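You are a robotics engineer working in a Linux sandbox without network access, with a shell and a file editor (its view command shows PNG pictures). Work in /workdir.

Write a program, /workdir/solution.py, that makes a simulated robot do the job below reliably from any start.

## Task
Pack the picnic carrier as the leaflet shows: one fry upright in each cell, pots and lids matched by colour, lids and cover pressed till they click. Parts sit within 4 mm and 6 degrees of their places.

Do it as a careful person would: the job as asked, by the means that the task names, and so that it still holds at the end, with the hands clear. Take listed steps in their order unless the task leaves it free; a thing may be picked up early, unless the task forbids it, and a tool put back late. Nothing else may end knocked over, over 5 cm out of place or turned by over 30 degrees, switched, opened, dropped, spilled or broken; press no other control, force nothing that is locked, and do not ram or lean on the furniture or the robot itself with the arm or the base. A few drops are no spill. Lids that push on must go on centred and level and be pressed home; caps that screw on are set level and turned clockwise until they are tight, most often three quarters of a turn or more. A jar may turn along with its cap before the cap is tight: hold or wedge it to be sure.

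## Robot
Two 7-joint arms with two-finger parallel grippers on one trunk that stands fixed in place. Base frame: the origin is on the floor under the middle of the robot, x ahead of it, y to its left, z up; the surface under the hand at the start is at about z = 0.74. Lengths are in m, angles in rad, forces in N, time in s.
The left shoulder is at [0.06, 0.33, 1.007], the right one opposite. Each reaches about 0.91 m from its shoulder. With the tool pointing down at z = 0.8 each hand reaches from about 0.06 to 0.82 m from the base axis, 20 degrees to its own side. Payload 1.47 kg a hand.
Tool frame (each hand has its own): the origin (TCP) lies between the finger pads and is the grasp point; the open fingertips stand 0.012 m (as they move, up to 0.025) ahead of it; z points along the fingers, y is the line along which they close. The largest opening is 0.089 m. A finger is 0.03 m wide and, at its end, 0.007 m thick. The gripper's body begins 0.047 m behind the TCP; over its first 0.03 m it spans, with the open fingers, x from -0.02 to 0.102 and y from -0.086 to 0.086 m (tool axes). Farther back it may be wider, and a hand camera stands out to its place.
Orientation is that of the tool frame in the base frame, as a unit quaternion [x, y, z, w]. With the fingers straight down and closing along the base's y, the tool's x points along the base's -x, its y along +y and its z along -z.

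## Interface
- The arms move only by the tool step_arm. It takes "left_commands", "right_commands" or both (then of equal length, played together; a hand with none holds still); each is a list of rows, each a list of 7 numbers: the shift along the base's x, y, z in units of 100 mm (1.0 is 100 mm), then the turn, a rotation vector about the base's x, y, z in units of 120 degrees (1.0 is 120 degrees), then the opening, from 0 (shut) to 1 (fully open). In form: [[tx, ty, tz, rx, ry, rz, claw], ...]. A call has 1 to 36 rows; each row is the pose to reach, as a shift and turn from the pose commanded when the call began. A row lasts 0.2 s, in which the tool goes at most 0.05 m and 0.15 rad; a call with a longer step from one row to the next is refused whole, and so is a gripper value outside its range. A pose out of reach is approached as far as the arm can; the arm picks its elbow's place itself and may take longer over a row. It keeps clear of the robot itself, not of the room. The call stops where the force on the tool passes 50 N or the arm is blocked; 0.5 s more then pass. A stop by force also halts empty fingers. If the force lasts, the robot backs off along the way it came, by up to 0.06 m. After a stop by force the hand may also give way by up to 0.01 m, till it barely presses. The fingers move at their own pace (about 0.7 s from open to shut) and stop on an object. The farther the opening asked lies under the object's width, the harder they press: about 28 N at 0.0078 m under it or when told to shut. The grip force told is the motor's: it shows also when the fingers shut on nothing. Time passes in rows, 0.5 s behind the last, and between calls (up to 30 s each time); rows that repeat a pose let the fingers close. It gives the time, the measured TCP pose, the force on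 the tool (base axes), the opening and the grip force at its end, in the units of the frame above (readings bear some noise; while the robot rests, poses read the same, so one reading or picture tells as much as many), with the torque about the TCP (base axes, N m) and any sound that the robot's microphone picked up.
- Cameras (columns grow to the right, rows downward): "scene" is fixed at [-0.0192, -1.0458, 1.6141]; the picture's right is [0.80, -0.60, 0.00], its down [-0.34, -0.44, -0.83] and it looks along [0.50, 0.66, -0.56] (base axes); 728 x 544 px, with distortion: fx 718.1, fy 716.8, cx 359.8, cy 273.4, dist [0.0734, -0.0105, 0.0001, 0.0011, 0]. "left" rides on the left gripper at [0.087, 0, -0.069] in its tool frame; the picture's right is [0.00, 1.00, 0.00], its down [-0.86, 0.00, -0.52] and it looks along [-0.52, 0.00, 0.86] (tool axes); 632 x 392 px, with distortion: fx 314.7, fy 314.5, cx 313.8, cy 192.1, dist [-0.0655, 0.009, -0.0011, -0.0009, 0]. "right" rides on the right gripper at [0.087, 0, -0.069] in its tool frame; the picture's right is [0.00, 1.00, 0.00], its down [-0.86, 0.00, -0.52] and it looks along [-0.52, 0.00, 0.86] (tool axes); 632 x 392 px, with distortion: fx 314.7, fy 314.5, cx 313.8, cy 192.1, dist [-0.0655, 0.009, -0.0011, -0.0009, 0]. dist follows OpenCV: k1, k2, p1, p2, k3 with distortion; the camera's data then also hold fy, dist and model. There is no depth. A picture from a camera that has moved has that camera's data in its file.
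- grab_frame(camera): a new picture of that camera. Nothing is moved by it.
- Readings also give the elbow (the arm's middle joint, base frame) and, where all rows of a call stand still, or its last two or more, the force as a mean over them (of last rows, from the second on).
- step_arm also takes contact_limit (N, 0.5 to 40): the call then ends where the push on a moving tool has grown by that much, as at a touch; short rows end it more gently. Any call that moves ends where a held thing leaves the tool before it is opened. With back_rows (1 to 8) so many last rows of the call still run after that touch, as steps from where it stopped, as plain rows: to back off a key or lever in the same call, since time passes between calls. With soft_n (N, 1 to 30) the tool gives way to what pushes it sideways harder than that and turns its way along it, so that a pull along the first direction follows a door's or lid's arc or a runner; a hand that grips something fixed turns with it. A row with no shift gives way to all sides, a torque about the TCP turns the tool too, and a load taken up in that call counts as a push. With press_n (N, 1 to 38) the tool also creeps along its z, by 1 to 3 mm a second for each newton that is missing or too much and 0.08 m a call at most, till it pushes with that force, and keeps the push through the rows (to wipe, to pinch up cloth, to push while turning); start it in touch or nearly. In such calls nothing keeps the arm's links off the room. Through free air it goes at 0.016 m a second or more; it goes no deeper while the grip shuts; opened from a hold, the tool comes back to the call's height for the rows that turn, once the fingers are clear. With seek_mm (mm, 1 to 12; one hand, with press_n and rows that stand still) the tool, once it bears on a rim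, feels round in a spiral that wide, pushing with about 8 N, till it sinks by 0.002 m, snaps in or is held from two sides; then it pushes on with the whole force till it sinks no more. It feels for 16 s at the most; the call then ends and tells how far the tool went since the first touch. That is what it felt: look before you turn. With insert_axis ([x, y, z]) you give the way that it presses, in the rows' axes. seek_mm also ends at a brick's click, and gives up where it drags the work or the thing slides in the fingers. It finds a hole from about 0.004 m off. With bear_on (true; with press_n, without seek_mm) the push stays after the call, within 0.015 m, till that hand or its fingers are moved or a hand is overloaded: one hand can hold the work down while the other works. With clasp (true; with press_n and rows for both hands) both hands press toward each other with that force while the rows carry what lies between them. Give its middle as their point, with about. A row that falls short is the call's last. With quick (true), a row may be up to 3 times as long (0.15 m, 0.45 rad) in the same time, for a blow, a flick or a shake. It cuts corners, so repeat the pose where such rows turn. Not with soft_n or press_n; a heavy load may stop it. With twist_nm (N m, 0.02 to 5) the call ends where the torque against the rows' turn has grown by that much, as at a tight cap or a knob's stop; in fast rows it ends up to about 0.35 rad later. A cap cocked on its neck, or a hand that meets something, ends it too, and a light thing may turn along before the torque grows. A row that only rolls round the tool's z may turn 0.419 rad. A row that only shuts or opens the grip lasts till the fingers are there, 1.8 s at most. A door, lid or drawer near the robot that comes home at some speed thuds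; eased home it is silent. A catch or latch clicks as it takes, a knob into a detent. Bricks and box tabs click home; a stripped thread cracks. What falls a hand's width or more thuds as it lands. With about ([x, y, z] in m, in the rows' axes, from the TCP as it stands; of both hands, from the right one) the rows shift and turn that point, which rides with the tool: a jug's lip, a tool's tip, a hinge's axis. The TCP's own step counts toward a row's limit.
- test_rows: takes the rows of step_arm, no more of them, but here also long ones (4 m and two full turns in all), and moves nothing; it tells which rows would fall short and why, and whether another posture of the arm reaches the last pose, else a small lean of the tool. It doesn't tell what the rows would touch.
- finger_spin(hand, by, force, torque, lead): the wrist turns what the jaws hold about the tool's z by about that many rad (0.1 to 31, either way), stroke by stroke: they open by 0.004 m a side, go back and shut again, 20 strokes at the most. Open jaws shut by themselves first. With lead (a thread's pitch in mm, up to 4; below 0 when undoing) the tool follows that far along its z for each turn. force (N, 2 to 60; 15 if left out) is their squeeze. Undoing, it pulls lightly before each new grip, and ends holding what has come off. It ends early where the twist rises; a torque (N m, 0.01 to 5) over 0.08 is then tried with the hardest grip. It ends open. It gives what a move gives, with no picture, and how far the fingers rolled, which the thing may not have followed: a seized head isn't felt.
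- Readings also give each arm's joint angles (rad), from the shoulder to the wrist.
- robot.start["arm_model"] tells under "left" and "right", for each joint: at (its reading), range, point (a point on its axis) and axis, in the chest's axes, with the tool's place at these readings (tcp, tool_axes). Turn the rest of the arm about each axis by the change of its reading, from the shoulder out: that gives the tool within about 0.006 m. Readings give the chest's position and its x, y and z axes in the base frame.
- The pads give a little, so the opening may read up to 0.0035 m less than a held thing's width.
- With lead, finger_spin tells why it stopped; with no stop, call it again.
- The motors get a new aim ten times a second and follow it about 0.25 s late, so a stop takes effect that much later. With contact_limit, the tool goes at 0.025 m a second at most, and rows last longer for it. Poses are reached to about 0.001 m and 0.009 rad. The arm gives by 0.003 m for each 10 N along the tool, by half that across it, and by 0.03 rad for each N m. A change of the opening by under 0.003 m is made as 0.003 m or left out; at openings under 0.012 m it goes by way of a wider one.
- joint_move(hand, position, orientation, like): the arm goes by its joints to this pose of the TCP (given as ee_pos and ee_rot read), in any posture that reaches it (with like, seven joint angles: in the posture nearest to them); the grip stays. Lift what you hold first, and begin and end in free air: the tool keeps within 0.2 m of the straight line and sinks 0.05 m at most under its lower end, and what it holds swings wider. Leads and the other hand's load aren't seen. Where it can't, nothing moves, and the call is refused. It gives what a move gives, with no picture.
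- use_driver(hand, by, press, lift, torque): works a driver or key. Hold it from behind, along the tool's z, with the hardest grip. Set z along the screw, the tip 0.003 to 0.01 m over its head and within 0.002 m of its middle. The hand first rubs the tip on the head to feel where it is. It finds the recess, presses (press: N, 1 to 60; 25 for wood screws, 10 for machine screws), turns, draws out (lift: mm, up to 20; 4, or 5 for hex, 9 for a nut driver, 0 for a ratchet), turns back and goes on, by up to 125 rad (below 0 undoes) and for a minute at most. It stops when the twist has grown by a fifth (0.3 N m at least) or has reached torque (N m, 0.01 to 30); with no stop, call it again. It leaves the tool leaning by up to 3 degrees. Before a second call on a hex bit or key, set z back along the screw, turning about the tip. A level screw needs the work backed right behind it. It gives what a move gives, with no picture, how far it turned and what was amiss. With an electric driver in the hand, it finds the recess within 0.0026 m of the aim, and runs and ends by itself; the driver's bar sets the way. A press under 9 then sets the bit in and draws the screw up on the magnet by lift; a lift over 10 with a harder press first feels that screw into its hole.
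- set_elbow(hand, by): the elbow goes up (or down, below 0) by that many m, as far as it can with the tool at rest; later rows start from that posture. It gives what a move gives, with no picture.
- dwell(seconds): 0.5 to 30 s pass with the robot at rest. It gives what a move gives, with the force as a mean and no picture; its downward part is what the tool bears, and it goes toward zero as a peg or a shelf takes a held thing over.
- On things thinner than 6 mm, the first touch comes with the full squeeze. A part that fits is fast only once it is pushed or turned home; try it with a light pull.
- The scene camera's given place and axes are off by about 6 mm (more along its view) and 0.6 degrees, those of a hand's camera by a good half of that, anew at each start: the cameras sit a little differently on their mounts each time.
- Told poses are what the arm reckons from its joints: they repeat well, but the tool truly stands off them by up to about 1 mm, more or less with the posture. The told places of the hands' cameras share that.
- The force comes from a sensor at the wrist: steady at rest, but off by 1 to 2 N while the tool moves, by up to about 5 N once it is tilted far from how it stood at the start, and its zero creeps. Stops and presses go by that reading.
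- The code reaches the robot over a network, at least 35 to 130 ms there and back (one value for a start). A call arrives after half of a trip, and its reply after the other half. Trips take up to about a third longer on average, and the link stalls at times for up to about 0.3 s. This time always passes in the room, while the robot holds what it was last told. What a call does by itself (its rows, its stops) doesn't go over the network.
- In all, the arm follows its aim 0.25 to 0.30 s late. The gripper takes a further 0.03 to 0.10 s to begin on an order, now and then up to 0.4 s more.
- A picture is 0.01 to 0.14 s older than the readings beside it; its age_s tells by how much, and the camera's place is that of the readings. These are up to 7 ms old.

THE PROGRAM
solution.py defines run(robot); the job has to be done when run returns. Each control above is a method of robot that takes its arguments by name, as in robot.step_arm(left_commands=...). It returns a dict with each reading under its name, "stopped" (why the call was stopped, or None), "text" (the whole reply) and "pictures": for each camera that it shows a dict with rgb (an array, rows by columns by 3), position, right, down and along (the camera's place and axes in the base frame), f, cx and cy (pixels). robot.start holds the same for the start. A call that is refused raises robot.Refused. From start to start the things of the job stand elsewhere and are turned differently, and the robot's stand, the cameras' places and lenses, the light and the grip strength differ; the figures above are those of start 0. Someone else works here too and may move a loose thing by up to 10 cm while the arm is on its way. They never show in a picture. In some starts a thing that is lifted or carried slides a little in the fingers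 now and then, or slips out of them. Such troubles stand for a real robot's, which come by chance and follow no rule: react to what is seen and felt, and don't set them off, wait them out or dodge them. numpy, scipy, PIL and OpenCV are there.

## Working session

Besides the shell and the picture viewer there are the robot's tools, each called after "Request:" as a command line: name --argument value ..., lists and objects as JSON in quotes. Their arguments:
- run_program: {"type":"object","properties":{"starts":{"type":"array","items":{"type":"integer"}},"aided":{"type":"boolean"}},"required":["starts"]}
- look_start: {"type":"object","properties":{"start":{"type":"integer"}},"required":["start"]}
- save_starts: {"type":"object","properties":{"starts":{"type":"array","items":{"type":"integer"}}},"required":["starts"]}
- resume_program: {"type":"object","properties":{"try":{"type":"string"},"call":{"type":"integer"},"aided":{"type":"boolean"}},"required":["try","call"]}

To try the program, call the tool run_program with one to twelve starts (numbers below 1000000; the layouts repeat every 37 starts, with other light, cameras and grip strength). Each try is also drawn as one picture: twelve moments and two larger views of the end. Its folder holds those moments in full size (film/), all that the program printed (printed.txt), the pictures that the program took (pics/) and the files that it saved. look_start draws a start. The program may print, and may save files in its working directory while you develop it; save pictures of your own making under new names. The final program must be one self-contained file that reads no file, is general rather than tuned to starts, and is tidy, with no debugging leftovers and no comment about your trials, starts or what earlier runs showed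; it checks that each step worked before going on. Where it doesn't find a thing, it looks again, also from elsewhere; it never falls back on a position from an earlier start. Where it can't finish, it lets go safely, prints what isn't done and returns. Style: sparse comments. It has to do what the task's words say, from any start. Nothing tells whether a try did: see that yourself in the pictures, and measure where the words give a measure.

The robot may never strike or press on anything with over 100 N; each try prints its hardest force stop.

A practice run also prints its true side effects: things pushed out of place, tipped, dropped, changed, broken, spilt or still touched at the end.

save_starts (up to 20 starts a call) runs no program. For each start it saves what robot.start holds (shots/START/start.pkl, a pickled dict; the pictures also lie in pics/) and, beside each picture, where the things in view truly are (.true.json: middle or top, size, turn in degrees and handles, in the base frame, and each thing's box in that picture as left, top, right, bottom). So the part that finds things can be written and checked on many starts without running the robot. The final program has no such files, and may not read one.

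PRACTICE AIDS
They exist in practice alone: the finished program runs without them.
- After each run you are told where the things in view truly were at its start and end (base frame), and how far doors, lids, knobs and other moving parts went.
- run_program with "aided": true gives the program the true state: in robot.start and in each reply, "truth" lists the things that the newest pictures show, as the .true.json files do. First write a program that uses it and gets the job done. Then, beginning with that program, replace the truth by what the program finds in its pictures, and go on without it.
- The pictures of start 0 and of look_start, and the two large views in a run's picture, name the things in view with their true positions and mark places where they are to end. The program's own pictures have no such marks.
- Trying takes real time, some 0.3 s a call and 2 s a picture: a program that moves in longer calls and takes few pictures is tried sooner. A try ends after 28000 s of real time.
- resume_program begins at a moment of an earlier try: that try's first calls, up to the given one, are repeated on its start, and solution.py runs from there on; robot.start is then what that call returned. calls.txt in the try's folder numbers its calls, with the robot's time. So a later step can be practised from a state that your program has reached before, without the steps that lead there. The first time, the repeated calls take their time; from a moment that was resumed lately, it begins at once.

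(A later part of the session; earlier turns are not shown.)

View /workdir/tmp/o.png

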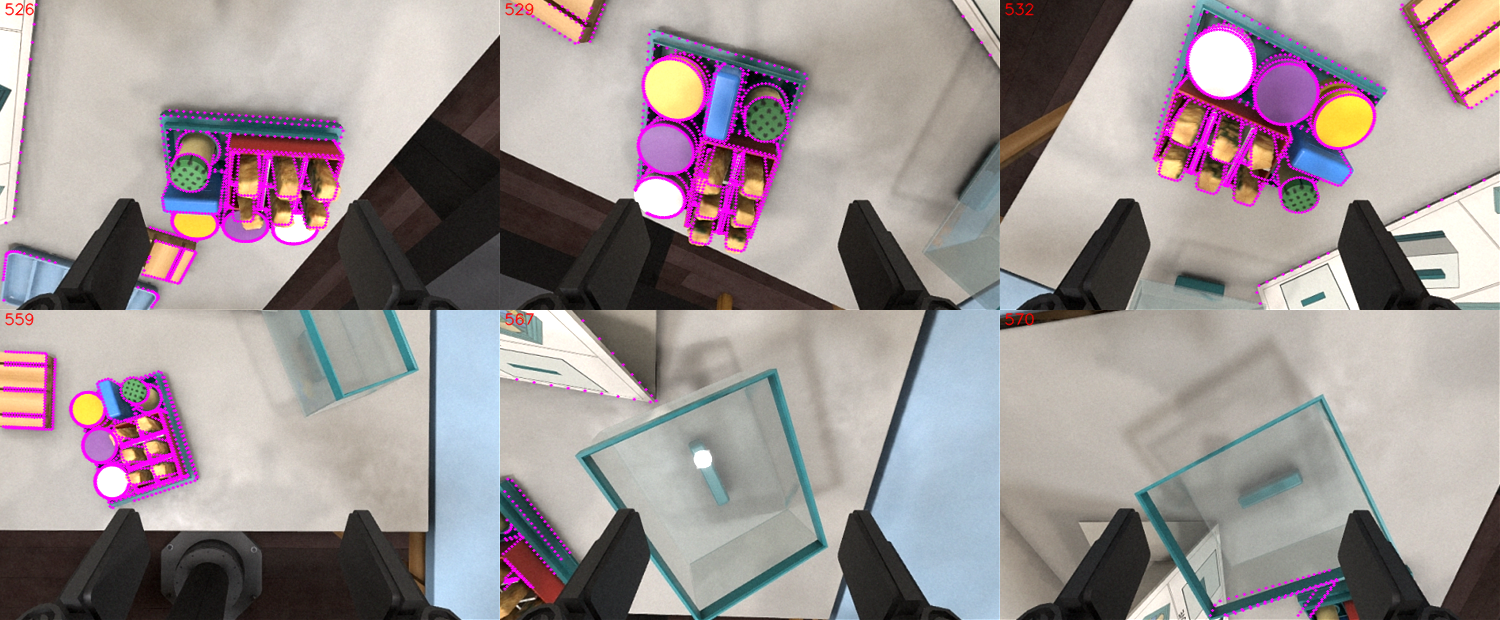

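```bash
cd /workdir && wc -l src/*.py
```

```text
  313 src/10_geometry.py
  436 src/20_vision.py
  179 src/30_arm.py
  213 src/40_plan.py
  262 src/50_scene.py
  548 src/60_job.py
 1951 total
```

```bash
cd /workdir && cat src/50*.py
```

```text
# ---------------------------------------------------------------- the things on the table

WORKSPACE = 300, 1020, -650, 650
FOUND = 0.45
LEANS = [pose(pitch=tilt) @ pose(yaw=yaw) for tilt in (13, 26, 39) for yaw in (0, 45, 90, 135)]


class Thing:
    """A thing whose pose is kept relative to what carries it; seats are its places in its home's frame."""

    def __init__(self, name, shape, home=None, seats=(), entry=26, drops=(0,)):
        self.name, self.shape, self.home, self.seats, self.entry, self.drops = name, shape, home, seats, entry, drops
        self.carrier = self.local = self.seat = self.last = self.glimpse = None
        self.askew = False

    @property
    def T(self):
        if self.carrier is None:
            return self.local
        return None if (T := self.carrier.T) is None else T @ self.local

    @property
    def centre(self):
        return apply(self.T, self.shape.centre)

    def put(self, T, carrier=None, seat=None, askew=False):
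        self.local = T if carrier is None else inv(carrier.T) @ T
        self.carrier, self.seat, self.askew = carrier, seat, askew

    def lose(self):
        self.last = self.last if self.T is None else self.centre
        self.put(None)

    def astray(self, shift=2.6, turn=5):
        """Whether a fry stands too far from the middle of its cell, or too much turned."""
        off = inv(self.seats[self.seat]) @ self.local
        return norm(off[:2, 3]) > shift or abs((heading(off) + 45) % 90 - 45) > turn

    def rides(self, other):
        return self is other or isinstance(self.carrier, Thing) and self.carrier.rides(other)


def around(point, reach):
    return point[0] - reach, point[0] + reach, point[1] - reach, point[1] + reach


class Scene:
    """Where everything is, as far as the pictures tell."""

    def __init__(self):
        self.base, self.leaflet = Thing("base", BASE), Thing("leaflet", LEAFLET)
        self.tray, self.rack = Thing("tray", TRAY), Thing("rack", RACK)
        self.pots = [Thing(f"{c} pot", POTS[c], self.base, [pose(x, 37, 6)]) for c, x in RINGS.items()]
        self.lids = [Thing(f"{c} lid", LIDS[c], pot, [pose(z=34)], 14, [3]) for c, pot in zip(RINGS, self.pots)]
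        self.shaker = Thing("shaker", SHAKER, self.base, [pose(53.5, -40.5, 6)])
        self.ice = Thing("ice pack", ICE, self.base, [pose(53.5, -3.5, 6)])
        self.holder = Thing("holder", HOLDER, self.base, [pose(-30, -27.5, 6)])
        self.long = Thing("long divider", LONG, self.holder, [pose(z=4)], 52)
        grooves = [pose(x, 0, 4, 90) for x in (-16.5, 16.5)]
        self.shorts = [Thing("short divider", SHORT, self.holder, grooves, 56, [10, 14, 18]) for _ in grooves]
        cells = [pose(x, y, 4) for x in (0, -33, 33) for y in (-16.5, 16.5)]
        self.fries = [Thing("fry", FRY, self.holder, cells, 57, [0, 4, 8]) for _ in cells]
        self.cover = Thing("cover", COVER, self.base, [pose(z=16)], 19, [2])
        self.parts = [*self.pots, *self.lids, self.shaker, self.ice, self.holder, self.long, *self.shorts,
                      *self.fries, self.cover]
        self.things = [self.base, self.leaflet, self.tray, self.rack, *self.parts]
        self.floor = TABLE
        self.bare = self.clutter = np.zeros(CELLS, bool)

    def others(self, thing=None):
        """Shapes and poses of everything but a thing and what it carries."""
        return [(t.shape, t.T) for t in self.things if t.T is not None and not t.rides(thing)]

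    def model(self, thing):
        """A thing's shape with what sits firmly in it, and the loose things that it carries."""
        riders = [t for t in self.parts if t is not thing and t.T is not None and t.rides(thing)]
        firm = [t for t in riders if t.shape not in (FRY, *DIVIDERS)]
        shape = thing.shape.joined([(t.shape, inv(thing.T) @ t.T) for t in firm]) if firm else thing.shape
        return shape, [(t.shape, t.T) for t in riders if t not in firm]

    def relief(self, without=None):
        return Relief(self.others(without), np.float32(self.floor) + np.float32(100) * self.clutter)

    def find(self, thing, views, area, rests=None, floor=0.0, loose=False, beat=0.0):
        """Search an area for a thing; returns how well it was seen, or 0 if no better than beat."""
        shape, others = self.model(thing)[0], self.others(thing)
        if loose and shape in DIVIDERS:
            guesses = scatter(shape, views, others, area, self.relief(thing).maps[0] + 500 * ~self.bare)
        else:
            stances = [shape.resting(rest, self.floor + floor) for rest in rests or shape.rests[:1]]
            guesses = hunches(shape, views, others, area, stances, self.bare)
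        T, q = search(shape, views, others, guesses, loose)
        if area is WORKSPACE and q > 0:
            thing.glimpse = apply(T, shape.centre)
        if q < max(beat, 0.52 if thing is self.base else 0.36 if thing is self.cover else FOUND):
            return 0.0
        level = shape.resting(shape.levelled(T), self.floor)
        askew = loose and apart(shape, T, level) > 2.5
        thing.put(level if loose and not askew else T, askew=askew)
        return q

    def relocate(self, thing, views, area):
        """Search for a thing that may have fallen, onto the table, onto something else or into its place."""
        q = self.find(thing, views, area, thing.shape.rests)
        stances = thing.shape.rests + LEANS * (thing.shape in (HOLDER, COVER))
        for floor in [0] if thing.shape in DIVIDERS else (8, 22, 38, 54, 75) if q < 0.7 else ():
            q = self.find(thing, views, around(thing.last, 130), stances, floor, True, q + 0.05) or q
        if q:
            self.turn_over(thing, views)
        places = [(spot.pose, thing.home, spot.seat) for spot in self.goals(thing, [0])]
        places += [(spot.pose, self.rack, None) for spot in self.slots(thing)]
        for place, carrier, seat in places:
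            spread = freedom((3, 3, 4), (5, 5, 5 if thing.shape.spin else 0))
            T, better = fit(thing.shape, place, best_views(thing.shape, place, views), self.others(thing), spread)
            if better > max(q, FOUND):
                q = better
                thing.put(T, carrier, seat if apart(thing.shape, T, place) < 7 else None)
        return q

    def turn_over(self, thing, views):
        """Settle which way up a lid is: its closed side shows no edges within the rim."""
        def marks(T):
            return sum((t.support() - 0.1).sum() for t in traces(LID_FACE, T, facing, self.others(thing), 0))

        if thing in self.lids:
            eyes = [apply(inv(thing.T), view.T[:3, 3]) for view in views]
            facing = [view for view, eye in zip(views, eyes) if abs(eye[2]) > 0.4 * norm(eye)]
            thing.put(min(thing.T, thing.T @ pose(z=12, roll=180), key=marks), askew=thing.askew)

    def find_all(self, views):
        """Look for everything that has no pose yet; returns what is still missing."""
        for thing in (self.leaflet, self.cover, self.tray, self.holder, self.rack, self.ice, self.shaker,
                      *self.pots, *self.lids):
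            if thing.T is None:
                self.find(thing, views, WORKSPACE)
        for fry in self.fries if self.tray.T is not None else ():
            if fry.T is None and self.find(fry, views, around(self.tray.centre, 115), floor=12.5):
                fry.put(fry.T, self.tray)
        if self.long.T is None and self.rack.T is not None:
            def support(T):
                at = T @ pose(0, 40, 6)
                return fit(LONG, at, best_views(LONG, at, views), self.others(), freedom((0.3, 2, 1), (0, 0, 1), at))[1]

            self.rack.put(max((self.rack.T @ twin for twin in RACK.twins), key=support))
            for divider, y in zip((self.long, *self.shorts), SLOTS):
                divider.put(self.rack.T @ pose(0, y, 6), self.rack)
        return [thing for thing in self.things if thing.T is None]

    def chart(self, views):
        """Map the bare table top, and what stands on it without being part of the job."""
        xs, ys = (CORNER[k] + np.arange(2, CELLS[k], 4) for k in (0, 1))
        grid = np.stack(np.meshgrid(xs, ys, self.floor, indexing="ij"), -1)[:, :, 0]
        plain = np.zeros(grid.shape[:2], bool)
        for view in views:
            uv = view.project(grid)
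            plain |= (view.lookup(view.colour("table", 1), uv) > 128) & view.sees(uv)
        known = widen(Relief(self.others(), np.float32(0)).maps[12][2::4, 2::4], 5) > 0
        deep = np.nonzero(plain[:, abs(ys - self.base.T[1, 3]) < 300].mean(1) > 0.2)[0]
        wide = np.nonzero(plain[deep].mean(0) > 0.2)[0]
        top = np.zeros(plain.shape, np.uint8)
        top[deep[0] + 2:deep[-1], wide[0] + 2:wide[-1] - 2] = 1
        bare = top * cv2.morphologyEx((plain | known).astype(np.uint8), cv2.MORPH_CLOSE, np.ones((3, 3)))
        clutter = cv2.morphologyEx(top - bare, cv2.MORPH_OPEN, np.ones((7, 7)))
        self.bare, self.clutter = (np.kron(m, np.ones((4, 4), np.uint8)) > 0 for m in (bare, clutter))

    def refit(self, thing, views, shift=6.0, turn=4.0, least=0.8 * FOUND):
        """Adjust a thing's pose to the pictures; returns how well they show it there, or 0."""
        (shape, loose), start = self.model(thing), thing.shape.levelled(thing.T)
        if thing.carrier is self.rack:
            start, spread = thing.T, freedom((3, 2, 0.5), (3, 0, 2), self.rack.T)
        elif thing.seat is not None:
            spread = freedom((shift, shift, 0), (0, 0, turn))
        elif thing.askew:
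            start, spread = thing.T, freedom(shift, 2 * turn)
        else:
            spread = freedom((shift, shift, 0.8), (0.3, 0.3, turn))
            if abs(apply(start, shape.corners)[:, 2].min() - self.floor) < 4:
                start = shape.resting(start, self.floor)
        T, q = fit(shape, start, views, self.others(thing) + loose, spread)
        if q < least:
            return 0.0
        thing.put(T, thing.carrier, thing.seat, thing.askew)
        return q

    def stands(self, fry, view):
        """Refit a fry to a picture from straight above; returns whether it shows the fry standing."""
        def refit(end, start):
            return *fit(end, start, [view], others, freedom((6, 6, 0), (0, 0, 14))), end

        def merit(found):
            turn = heading(inv(foot) @ found[0])
            return found[1] - 0.004 * abs((turn + 45) % 90 - 45) - 0.06 * (45 < turn % 180 < 135)

        foot, others, eye = pose(*fry.centre - 38 * UP, heading(fry.T)), self.others(fry), view.T[:3, 3]
        found = sorted((refit(end, foot @ twin) for end in FRY_ENDS for twin in end.twins), key=merit)
        T, q, _ = max((refit(end, T) for T, _, end in found[-4:]), key=merit)
        beside = eye + (apply(T, circle(15.5, 75)) - eye) * 1.14
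        spill = view.lookup(view.colour("gold", 1), view.project(beside)) * view.visible(beside, others)
        if q < 0.5 or spill.mean() > 0.22 * 255:
            return False
        fry.put(T, fry.carrier, fry.seat)
        return True

    def shown(self, thing, views):
        """The largest share of a thing's outline that one of the pictures should show."""
        points = apply(thing.T, thing.shape.corners[thing.shape.corners[:, 2] > 2])
        return max(view.visible(points, self.others(thing)).mean() for view in views)

    def follow(self, thing, views):
        """Refit a thing, or find where on the table it has been slid to; returns how well it was seen, or 0."""
        q = self.refit(thing, views)
        if q > 0.52 or thing.askew or apply(thing.T, thing.shape.corners)[:, 2].min() > self.floor + 4:
            return q
        return self.find(thing, views, around(thing.centre, 125), [thing.shape.levelled(thing.T)], beat=q + 0.1) or q

    def update(self, views, point, reach=230):
        """Bring the things that stand on the table near a point up to date."""
        for thing in self.things:
            if thing.carrier is None and thing.T is not None and thing is not self.leaflet:
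                if norm(thing.centre[:2] - point[:2]) < reach and self.shown(thing, views) > 0.7:
                    self.follow(thing, views)

    def starts(self, thing):
        """Where a thing can be gripped; a divider in its rack gives way by tilting, a fallen fry by rolling."""
        T, spots = thing.T, [Spot(thing.T)]
        if thing.shape is FRY and thing.seat is not None:
            return [Spot(T @ pose(yaw=yaw), 5 * (yaw % 180 == 0)) for yaw in range(0, 360, 90)]
        if thing.carrier is self.rack and T[2, 2] > 0.9:
            spots = [Spot(T @ pose(z=44, roll=tilt) @ pose(z=-44), 3 * (tilt != 0) + (tilt / 5) ** 2)
                     for tilt in range(-24, 25, 4)]
        if thing.shape is FRY and thing.askew:
            spots.append(Spot(T @ pose(yaw=-np.degrees(np.arctan2(T[2, 0], T[2, 1])))))
        return variants(thing.shape, spots)

    def goals(self, thing, drops=None):
        """Where a thing may be let go in its home; the inner cells are best filled first."""
        taken = [other.seat for other in self.parts if other is not thing and other.seats is thing.seats]
        return [Spot(thing.home.T @ seat @ pose(z=drop), 0.08 * (drop - thing.drops[0]) + 0.8 * (k > 1), k, drop)
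                for k, seat in enumerate(thing.seats) if k not in taken for drop in drops or thing.drops]

    def slots(self, thing):
        """The places in the rack that are free for a thing."""
        free = [y for y in SLOTS if thing.shape in DIVIDERS and self.rack.T is not None
                and not intrudes(LONG, self.rack.T @ pose(0, y, 6), self.others(thing))]
        return [Spot(self.rack.T @ thing.shape.set_at(pose(pitch=pitch), 0, y, 6), 10 + abs(pitch) / 45)
                for y in free for pitch in (0, 90, -90, 180)]

    def parking(self, thing):
        """Where a thing can be put down on the table and gripped anew."""
        free = self.bare & (self.relief(thing).maps[0] < self.floor + 1)
        room = cv2.distanceTransform(free.astype(np.uint8), cv2.DIST_L2, 5)[::10, ::10] - thing.shape.radius
        xs, ys = np.meshgrid(*(CORNER[k] + np.arange(0, CELLS[k], 10) for k in (0, 1)), indexing="ij")
        spots = []
        for x, y in (thing.T[:2, 3], (500, 0)):
            merit = np.minimum(room, 70) - 0.15 * np.hypot(xs - x, ys - y) - 1e3 * (room < 14)
            i = np.unravel_index(merit.argmax(), merit.shape)
            for rest in thing.shape.rests if merit[i] > -500 else ():
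                for yaw in range(0, 360, 45) if thing.shape.spin or abs(rest[2, 2]) < 0.5 else [0]:
                    spots.append(Spot(thing.shape.set_at(pose(yaw=yaw) @ rest, xs[i], ys[i], self.floor)))
        return spots
```

```bash
cd /workdir && cat src/60*.py
```

```text
# ---------------------------------------------------------------- the job

def cloud_of(arm):
    """Points on the hand and on what it holds, in the tool frame."""
    cloud = [*hand(round(arm.width), 2), hand(round(arm.width if arm.load else arm.wish), 2)[0]]
    if arm.load:
        low, high = arm.load.shape.centre - arm.load.shape.half, arm.load.shape.centre + arm.load.shape.half
        box = [(low[0], high[0], low[1], high[1], z) for z in (low[2], high[2])]
        cloud.append(apply(arm.load.local, skin(box, 9)))
    return np.vstack(cloud)


def over(T, other):
    """T at the height of another pose."""
    return shifted(T, z=other[2, 3] - T[2, 3])


class Job(Scene):
    def __init__(self, robot):
        super().__init__()
        self.arms = [Arm(robot, "left"), Arm(robot, "right")]
        self.active = None

    # moving

    def use(self, arm):
        if self.active is not arm:
            self.park()
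        self.active, self.floor = arm, arm.floor

    def handy(self, point):
        """Put the arm to use that is best placed to look at a point."""
        arm = min(self.arms, key=lambda a: (not a.load, norm(point - a.shoulder) - 80 * (a is self.active)))
        self.use(arm)
        return arm

    def park(self):
        if arm := self.active:
            with suppress(Trouble):
                self.travel(arm, arm.rest)
            with suppress(Trouble):
                arm.unwind()
            self.active = None

    def retreat(self):
        if arm := self.active:
            with suppress(Trouble):
                self.back_off(arm, min(25, self.floor + 250 - arm.T[2, 3]))
            if arm.twisted:
                self.park()

    @contextmanager
    def attempt(self):
        """After a mishap in the block, tell of it and get clear."""
        try:
            yield
        except Trouble as trouble:
            print(trouble)
            self.retreat()

    def forgive(self):
        for arm in self.arms:
            arm.shunned.clear()

    def clear_of(self, arm, T):
        """The pose T, raised until the hand and its load are clear of everything."""
        relief = self.relief(arm.load)
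        for _ in range(2):
            T = arm.within_reach(shifted(T, z=max(relief.rise(T, cloud_of(arm), 12) + 12, 0)), 4)
        return T

    def rise(self, arm):
        clear = self.clear_of(arm, arm.T)
        if clear[2, 3] > arm.T[2, 3] + 2:
            arm.go(arm.within_reach(shifted(arm.T, z=min(40, clear[2, 3] - arm.T[2, 3])), 2), clear, step=20)

    def travel(self, arm, goal):
        """Rise clear of everything and move over it to a clear pose at or above the goal."""
        self.rise(arm)
        goal, cruise = self.clear_of(arm, goal), self.floor + (20 if arm.load else 115)
        if gap(arm.T, goal) > 3:
            arm.go(*route(arm, goal, self.relief(arm.load), cloud_of(arm), cruise), step=30 if arm.load else 45)

    def descend(self, arm, T, touch, slow=6):
        """Go straight down to T until something is touched; returns how far short of T the tool stopped."""
        height = max(arm.T[2, 3] - T[2, 3], 0)
        if gap(arm.T, over(T, arm.T)) > 3:
            arm.go(arm.within_reach(over(T, arm.T), 1), step=20)
        heights = [height, *np.arange(height, slow, -5), *np.arange(min(slow, height), 0, -2), 0]
        arm.go(*(arm.within_reach(shifted(T, z=h), 1) for h in heights), step=8, touch=touch)
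        return arm.T[2, 3] - T[2, 3]

    def back_off(self, arm, height):
        arm.go(arm.within_reach(shifted(arm.T, z=height), 1), step=12)

    # looking

    def look(self, arm):
        """A picture, without the haze of the clear cover once that lies between the camera and the base."""
        return arm.look(0.35 * (self.cover.carrier is not None))

    def sweep_table(self, shift=0):
        self.park()
        views = []
        for arm in self.arms:
            for x, y in (540, 380), (720, 350), (720, 40), (540, 70):
                T = tool(0, 0, 0, 0, 31)
                point = np.array([x - shift, (y + 2 * shift) * arm.sign, TABLE])
                arm.go(arm.within_reach(shifted(T, *(point - apply(T @ arm.camera, [0, 0, 410])))))
                views.append(arm.look())
            arm.grey = table_grey(views[-4:]) if arm.grey is None else arm.grey
            arm.go(arm.rest)
            arm.unwind()
        return views

    def survey(self):
        for arm in self.arms[::-1]:
            arm.go(shifted(arm.T, z=max(1050 - arm.T[2, 3], 0)), arm.rest)
            arm.unwind()
        views = self.sweep_table()
        if not self.find(self.base, views, WORKSPACE):
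            views += self.sweep_table(50)
            if not self.find(self.base, views, WORKSPACE):
                raise Trouble("the base is not to be seen")
        self.find(self.leaflet, views, WORKSPACE)
        for arm in self.arms:
            self.use(arm)
            close = []
            for bearing, lean, distance, aside in ((110, 0, 250, 70), (20, 20, 300, -120), (0, 10, 300, 120),
                                                   (-80, 0, 230, -60), (-145, 0, 280, 0)):
                self.travel(arm, arm.aiming(self.base.centre, arm.sign * bearing, lean, distance, arm.sign * aside))
                close.append(arm.look())
            T, _ = calibrate(arm, close, self.base.T, [])
            self.base.put(T)
            arm.floor = T[2, 3]
        for view in views:
            view.cache.clear()
        self.floor = np.mean([arm.floor for arm in self.arms])
        self.find(self.leaflet, views, WORKSPACE)
        if self.find_all(views):
            views += self.sweep_table(50)
            for thing in self.find_all(views):
                if thing.T is None and thing.glimpse is not None:
                    self.find_all(self.circle(thing.glimpse))
                thing.last = self.base.centre
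        self.chart(views)

    def circle(self, point, distance=280, arm=None):
        """Pictures of a point from three sides."""
        arm, views = arm or self.handy(point), []
        for bearing in sorted((-100, 0, 100), reverse=bool(arm.bearing(arm.T) > 0)):
            self.travel(arm, arm.aiming(np.r_[point[:2], self.floor + 20], bearing, 0 if bearing else 5, distance))
            if not arm.load and arm.wish < SPAN:
                arm.grip(SPAN)
            views.append(self.look(arm))
        return views

    def recover(self, thing):
        """Find a thing near where it was last, else anywhere, else near where it showed faintly from afar."""
        def found(views, area):
            self.update(views, thing.last)
            return self.relocate(thing, views, area)

        def near(point):
            return point is not None and found(self.circle(point, RANDOM.uniform(250, 290)), around(point, 190))

        self.forgive()
        if not (near(thing.last) or found(self.sweep_table(RANDOM.uniform(0, 50)), WORKSPACE) or near(thing.glimpse)):
            raise Trouble(f"the {thing.name} is not to be seen")

    def check_home(self, home, view):
        """Refit what a thing is to go into."""
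        whole = self.base if home.rides(self.base) else home
        if not self.follow(whole, [view]):
            if not self.follow(whole, self.circle(whole.centre, 330)):
                raise Trouble(f"the {whole.name} is not to be seen")
        elif home is not whole:
            self.refit(home, [view], 1.2, 1.2, 0.7)

    def check_upright(self, fry, arm):
        """Whether a fry is seen standing, from straight above."""
        for bearing in 0, 30, -30:
            centre = fry.centre
            T = tool(0, 0, 0, np.degrees(arm.azimuth(centre)) + bearing, 20)
            self.travel(arm, shifted(T, *centre + 185 * UP - (T @ arm.camera)[:3, 3]))
            view = arm.look()
            if fry.seat is not None:
                self.check_home(fry.home, view)
            if norm(fry.centre - centre) < 10 and self.stands(fry, view):
                return True
        return False

    def check_grip(self, arm, view):
        """Refit the held thing, which may have slid in the fingers; returns whether it is seen there."""
        def refit(*spread):
            return fit(thing.shape, start, [view], self.others(thing), freedom(*spread))

        thing, start = arm.load, arm.T @ arm.grasp
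        if thing.shape is FRY:
            axes = np.c_[np.cross(arm.T[:3, 1], start[:3, 2]), arm.T[:3, 1], start[:3, 2]]
            T, q = refit((0.5, 0.5, 4), (4, 0, 0), axes, apply(start, FRY.centre) - apply(arm.T, (0, 0, 20)))
        else:
            T, q = refit((1.3, 0.6, 1.3), (0.6, 1.5, 0.6), arm.T)
            slid, better = refit((12, 0.6, 12), (0.6, 22, 0.6), arm.T) if q < 0.7 else (T, q)
            if better > max(q + 0.22, 0.45):
                T, q, arm.grasp = slid, better, inv(arm.T) @ slid
        thing.put(T if q > 0.3 else start, arm)
        return q > 0.3 or thing.shape is not FRY

    # handling

    def choose(self, thing):
        """The best way to move a thing: home if it can be, else to where it can be gripped anew."""
        arms = {arm: 0.8 * (arm is not self.active) for arm in self.arms}
        relief, starts, goals = self.relief(thing), self.starts(thing), self.goals(thing)
        racked = thing.carrier is self.rack
        goals += [] if racked else self.slots(thing)
        best = best_plan(arms, thing.shape, starts, goals, relief)
        least = best.cost - 8
        for spot in (self.slots(thing) if racked else self.parking(thing)) if least > 10 else ():
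            there = best_plan(arms, thing.shape, starts, [spot], relief)
            if there.cost < least and apart(thing.shape, spot.pose, thing.T) > 15:
                onward = best_plan(arms, thing.shape, variants(thing.shape, [spot]), goals, relief).cost
                aimless = 100 + angle(spot.pose[:3, 2], goals[0].pose[:3, 2]) + 20 * RANDOM.random()
                if there.cost + min(onward, aimless) < least:
                    best, least = there, there.cost + min(onward, aimless)
        if best.arm is None:
            if thing.seat is None:
                self.drag(thing)
            raise Trouble(f"no grip on the {thing.name}")
        return best

    @staticmethod
    def vantage(thing, T):
        """A pose behind a grip from which the camera sees the thing well."""
        if T[2, 0] < -0.1 or T[2, 0] > 0.6:
            T = tool(*thing.centre, heading(T), 30 * (T[2, 0] > 0))
        return T @ pose(z=apply(inv(T), thing.centre)[2] - 55 - 1.1 * thing.shape.radius)

    def study(self, thing, arm, vantage):
        """Look at a thing from close by; returns whether it was where it was thought to be."""
        views, before = [], thing.T
        standing = thing.shape is FRY and abs(before[2, 2]) > 0.98
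        if standing and self.check_upright(thing, arm):
            return True
        if standing or thing.askew:
            views += self.circle(thing.centre, 200, arm)
        elif thing.carrier is self.rack:
            self.travel(arm, min((vantage @ pose(y=y) for y in (-75, 75)), key=lambda T: -arm.slack(T)))
            views.append(arm.look())
        self.travel(arm, vantage)
        views.append(arm.look())
        self.update(views, arm.T[:3, 3])
        if thing.seat is not None:
            self.check_home(thing.home, views[-1])
        elif not self.follow(thing, views):
            thing.lose()
            raise Trouble(f"the {thing.name} is not where it was")
        elif thing.last is not None:
            self.turn_over(thing, views)
        return apart(thing.shape, before, thing.T) < 12

    def take(self, thing, choose):
        """Look at a thing and grip it by the plan that choose gives."""
        seen = None
        for attempt in range(8):
            plan = choose(thing)
            arm, pick, place = plan.arm, plan.pick.tool, plan.place.tool
            if attempt == 0 and arm.twisted:
                self.park()
            self.use(arm)
            self.rise(arm)
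            vantage, lifted, lowering = (arm.within_reach(T, 4) for T in (
                self.vantage(thing, pick), shifted(pick, z=60), shifted(place, z=60)))
            if not arm.can(vantage, lifted, pick, lifted, lowering, place):
                arm.shunned.append(place if arm.can(vantage, lifted, pick) else pick)
                if arm.twisted:
                    self.park()
                continue
            arm.wish = plan.pick.opening
            if seen is arm:
                break
            seen = arm if self.study(thing, arm, vantage) else None
        else:
            raise Trouble(f"no way to the {thing.name}")
        self.travel(arm, pick)
        if self.descend(arm, pick, 5, 2) > 2:
            arm.shunned.append(pick)
            raise Trouble(f"something is in the way of the {thing.name}")
        if thing.shape in DIVIDERS and plan.width > 10:
            # Feel for what it lies on, and leave room for the tips to advance as they close.
            self.descend(arm, shifted(pick, z=-9), 2, 9)
            self.back_off(arm, (tip_depth(arm.width) - tip_depth(plan.width)) * pick[2, 2] - 0.7)
        arm.grip(0)
        if not max(plan.width - 4.5, 0.45 * plan.width) < arm.width < plan.width + 4.5:
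            arm.grip(plan.pick.opening)
            arm.shunned.append(pick)
            if thing.seat is None:
                thing.lose()
            raise Trouble(f"the grip on the {thing.name} missed")
        return plan

    def lift(self, thing):
        """Pick a thing up; returns the spot that it is meant for."""
        plan = self.take(thing, self.choose)
        arm, start = plan.arm, plan.pick.spot.pose if thing.seat is None else thing.T
        leaving = start[:3, 2] if thing.carrier is self.rack and start[2, 2] > 0.9 else UP
        arm.load, arm.hold, arm.origin = thing, plan.width, plan.pick
        arm.grasp = inv(over(plan.pick.tool, arm.T)) @ start
        thing.put(arm.T @ arm.grasp, arm)
        arm.go(arm.within_reach(shifted(arm.T, *16 * leaving), 1), step=8)
        return plan.place.spot

    def placing(self, arm, spots):
        """How to bring the held thing to one of the spots, or just over it, with the grip as it is."""
        grips, relief = Grips(arm.width, inv(arm.load.local)[None], None), self.relief(arm.load)
        for z in 0, 2, 4, 7:
            raised = [spot._replace(pose=shifted(spot.pose, z=z), drop=spot.drop + z) for spot in spots]
            if (stop := Stops(arm, None, grips, raised, relief, NARROW).best(0)).tool is not None:
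                break
        return stop

    def release(self, arm, opening, T, carrier=None, seat=None):
        thing, arm.load = arm.load, None
        thing.put(T, carrier, seat)
        arm.grip(opening)

    def set_down(self, arm, spot=None):
        """Put the held thing down: at the given spot, else at a free one, else where it came from."""
        thing = arm.load
        others = (variants(thing.shape, spots) for spots in (self.slots(thing), self.parking(thing)))
        for spots in filter(None, [spot and [spot], *others]):
            if thing.shape in DIVIDERS and abs(spots[0].pose[2, 1]) < 0.5:
                if self.insert(arm, self.rack, spots, 17):
                    return
            elif (stop := self.placing(arm, spots)).tool is not None:
                break
        else:
            stop = arm.origin
        self.travel(arm, stop.tool)
        self.descend(arm, shifted(stop.tool, z=-6), 3, 14)
        self.release(arm, stop.opening, shifted(stop.spot.pose, z=-stop.spot.drop))
        if stop is arm.origin:
            thing.lose()

    def hover(self, arm, home, spots, entry, checked):
        """Bring the held thing just over one of the spots in a home's frame, by sight; returns the stop, or None."""
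        stop = self.placing(arm, carried(home.T, spots))
        for _ in range(6):
            if stop.tool is None:
                break
            chosen = carried(inv(home.T), [stop.spot])
            if gap(arm.T, over(stop.tool, arm.T), 100) > 8:
                self.travel(arm, stop.tool)
            low = shifted(stop.tool, z=entry - stop.spot.drop)
            if arm.T[2, 3] > low[2, 3] + 12 and checked:
                self.descend(arm, low, 5, 0)
            view = self.look(arm)
            if not self.check_grip(arm, view):
                break
            self.check_home(home, view)
            stop, checked = self.placing(arm, carried(home.T, chosen)), True
            if stop.tool is None:
                stop = self.placing(arm, carried(home.T, spots))
            elif gap(arm.T, over(stop.tool, arm.T), 100) < 8 and arm.T[2, 3] < low[2, 3] + 14:
                return stop
        return None

    def insert(self, arm, home, spots, entry):
        """Put the held thing into a home, starting from a height over one of the spots; returns whether it went in."""
        thing, spots = arm.load, carried(inv(home.T), spots)
        tries = (0, 0), (0, 0), (1.5, 0), (-1.5, 0), (0, 1.5), (0, -1.5), (3.2, 0), (-3.2, 0)
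        if home is self.rack:
            tries = [(0, y) for y in (0, 1.2, -1.2, 2.4, -2.4, 3.6, -3.6)]
        for k, (x, y) in enumerate(tries[:1 if thing.shape is FRY else None]):
            if (stop := self.hover(arm, home, spots, entry, k > 0)) is None:
                break
            across, drop = (home.T if home is self.rack else stop.tool)[:2, 1], stop.spot.drop
            target = shifted(stop.tool, *(y * across + x * across[::-1] * (-1, 1)), -3)
            short = self.descend(arm, target, 4) - 3
            if short + drop < np.clip(entry - 15, 7, 30) or short < 2:
                self.release(arm, stop.opening, shifted(stop.spot.pose, z=-drop), home, stop.spot.seat)
                return True
            self.back_off(arm, max(entry - drop - short, 6))
        return False

    def move(self, thing):
        """Carry a thing home, or to where it can be gripped anew; returns whether it is home."""
        spot = None if thing.carrier in self.arms else self.lift(thing)
        self.use(thing.carrier)
        for arm in self.arms:
            arm.clicks = 0
        if spot and spot.seat is None:
            self.set_down(self.active, spot)
        elif not self.insert(self.active, thing.home, variants(thing.shape, self.goals(thing)), thing.entry):
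            self.set_down(self.active)
        return thing.seat is not None

    def touch(self, thing, spots, force):
        """Bear on one of the spots on a thing with shut fingers; returns the arm and its pose just clear of there."""
        relief, stops = self.relief(thing), []
        for arm in self.arms:
            options = Stops(arm, None, POKES, spots, relief, [0])
            stops += [(options.best(g), POKES.costs[g] + 6 * (arm is not self.active), arm)
                      for g in np.argsort(options.bounds + POKES.costs)[:6]]
        stop, _, arm = min(stops, key=lambda s: s[0].cost + s[1])
        if stop.tool is None:
            raise Trouble(f"the {thing.name} cannot be reached")
        self.use(arm)
        self.travel(arm, shifted(stop.tool, z=thing.drops[-1] + 8))
        arm.grip(0)
        self.descend(arm, shifted(stop.tool, z=-6 - force), force, force + 10)
        return arm, stop.tool

    def press(self, thing, force):
        """Press on the middle of a thing's top; returns how far above its seat it stayed, roughly."""
        arm, clear = self.touch(thing, [Spot(thing.T @ pose(z=2 * thing.shape.half[2]))], force)
        proud = arm.T[2, 3] - clear[2, 3] + 3
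        arm.go(arm.within_reach(shifted(clear, z=10), 1), step=10)
        return proud

    def drag(self, thing):
        """Slide a thing that cannot be gripped toward open space, with the fingertips on its top."""
        own = Relief([(thing.shape, thing.T)], np.float32(0)).maps[0]
        points = np.c_[np.argwhere(own) + CORNER, own[own > 0]][::11]
        taken = ~self.bare | (self.relief(thing).maps[0] > apply(thing.T, thing.shape.corners)[:, 2].min() + 4)
        room = cv2.distanceTransform((~taken).astype(np.uint8), cv2.DIST_L2, 5)
        shift = max(slides(points, taken, 130) or 15 * SIDES,
                    key=lambda s: np.minimum(room[cells_of(points + s)], 70).mean() - 0.1 * norm(s) + RANDOM.random())
        spots = [Spot(pose(*p), norm(p - thing.centre) / 8) for p in points[::len(points) // 40 + 1]]
        try:
            arm, _ = self.touch(thing, spots, 3)
            start = shifted(arm.T, z=-2)
            arm.go(start, arm.within_reach(shifted(start, *shift)), step=5, touch=12)
            thing.put(shifted(thing.T, *(arm.T - start)[:3, 3]))
        finally:
            thing.lose()

    def fasten(self, thing):
        """Press a thing home if it needs that; returns whether it is."""
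        if thing.shape is SHORT:
            return any(self.press(thing, force) < 2.5 for force in (6, 14))
        for force in (24, 34) if thing in (*self.lids, self.cover) else ():
            self.press(thing, force)
            if any(arm.clicks for arm in self.arms):
                break
        else:
            return thing not in (*self.lids, self.cover)
        return True

    def inspect(self, thing):
        """Whether pictures show a thing at its seat."""
        arm = self.active or self.handy(thing.centre)
        if thing.shape is FRY:
            return self.check_upright(thing, arm)
        self.travel(arm, self.vantage(thing, arm.T))
        view = self.look(arm)
        self.check_home(thing.home, view)
        if self.refit(thing, [view], 2, 2):
            return True
        views = self.circle(thing.centre, 220)
        return self.follow(self.base, views) and self.refit(thing, views, 2, 2, 0.25)

    def pack(self, thing):
        """Bring a thing home, whatever state it is in; returns whether that worked."""
        self.forgive()
        for _ in range(12):
            with self.attempt():
                if thing.T is None:
                    self.recover(thing)
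                if thing.seat is None and not self.move(thing):
                    continue
                if self.fasten(thing) and self.inspect(thing):
                    return True
                thing.lose()
                raise Trouble(f"the {thing.name} does not sit right")
        return False

    def straighten(self, fry):
        """Set a fry anew while it stands off the middle of its cell; returns whether it is still packed."""
        for _ in range(3):
            if not fry.astray():
                break
            with self.attempt():
                self.move(fry)
            if not self.pack(fry):
                return False
        return True

    def draw_near(self):
        """Slide the carrier by its holder toward the arm that serves the rack, if it is at the end of its reach."""
        def slack(point):
            return arm.slack(tool(*point[:2], self.floor + 140, 0))

        def choose(holder):
            arms = dict.fromkeys(self.arms, 0)
            plan = best_plan(arms, HOLDER, self.starts(holder), [Spot(holder.T)], self.relief(holder))
            if plan.arm is None:
                raise Trouble("no grip on the holder")
            return plan

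        arm = min(self.arms, key=lambda a: norm(self.long.centre - a.shoulder))
        centre = self.holder.centre
        if slack(centre) > 12:
            return
        rim = apply(self.base.T, pieces(outline(91, 72, 0), 6)[:, :3])
        taken = ~self.bare | (self.relief(self.base).maps[12] > self.floor + 1)
        if shifts := [s for s in slides(rim, taken, 260) if slack(centre + s) > slack(centre) + 5]:
            shift = max(shifts, key=lambda s: min(slack(centre + s), 45) - 0.1 * norm(s))
            arm = self.take(self.holder, choose).arm
            start = arm.T
            try:
                arm.go(shifted(start, *shift), step=5, touch=18)
            finally:
                self.base.put(shifted(self.base.T, *(arm.T - start)[:3, 3]))
                arm.grip(arm.width + 10)
            self.inspect(self.holder)

    def work(self):
        """Pack the parts in the leaflet's order; returns those that are not done."""
        todo = list(self.parts)
        try:
            self.survey()
            while todo:
                if todo[0] is self.long and self.long.T is not None:
                    with self.attempt():
                        self.draw_near()
                if todo[0].shape is FRY:
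                    todo[:-1] = sorted(todo[:-1], key=lambda fry: np.inf if fry.T is None else fry.centre[0])
                if todo[0] is self.cover and not all(self.pack(fry) and self.straighten(fry) for fry in self.fries):
                    break
                if not self.pack(todo[0]) or todo[0].shape is FRY and not self.straighten(todo[0]):
                    break
                todo.pop(0)
        except Trouble as trouble:
            print(trouble)
        for arm in self.arms:
            if arm.load:
                self.use(arm)
                with suppress(Trouble):
                    self.set_down(arm)
        self.park()
        return todo or [fry for fry in self.fries if fry.astray(4, 6)]


def run(robot):
    left = Job(robot).work()
    print("not done: " + ", ".join(thing.name for thing in left) if left else "the carrier is packed")
```

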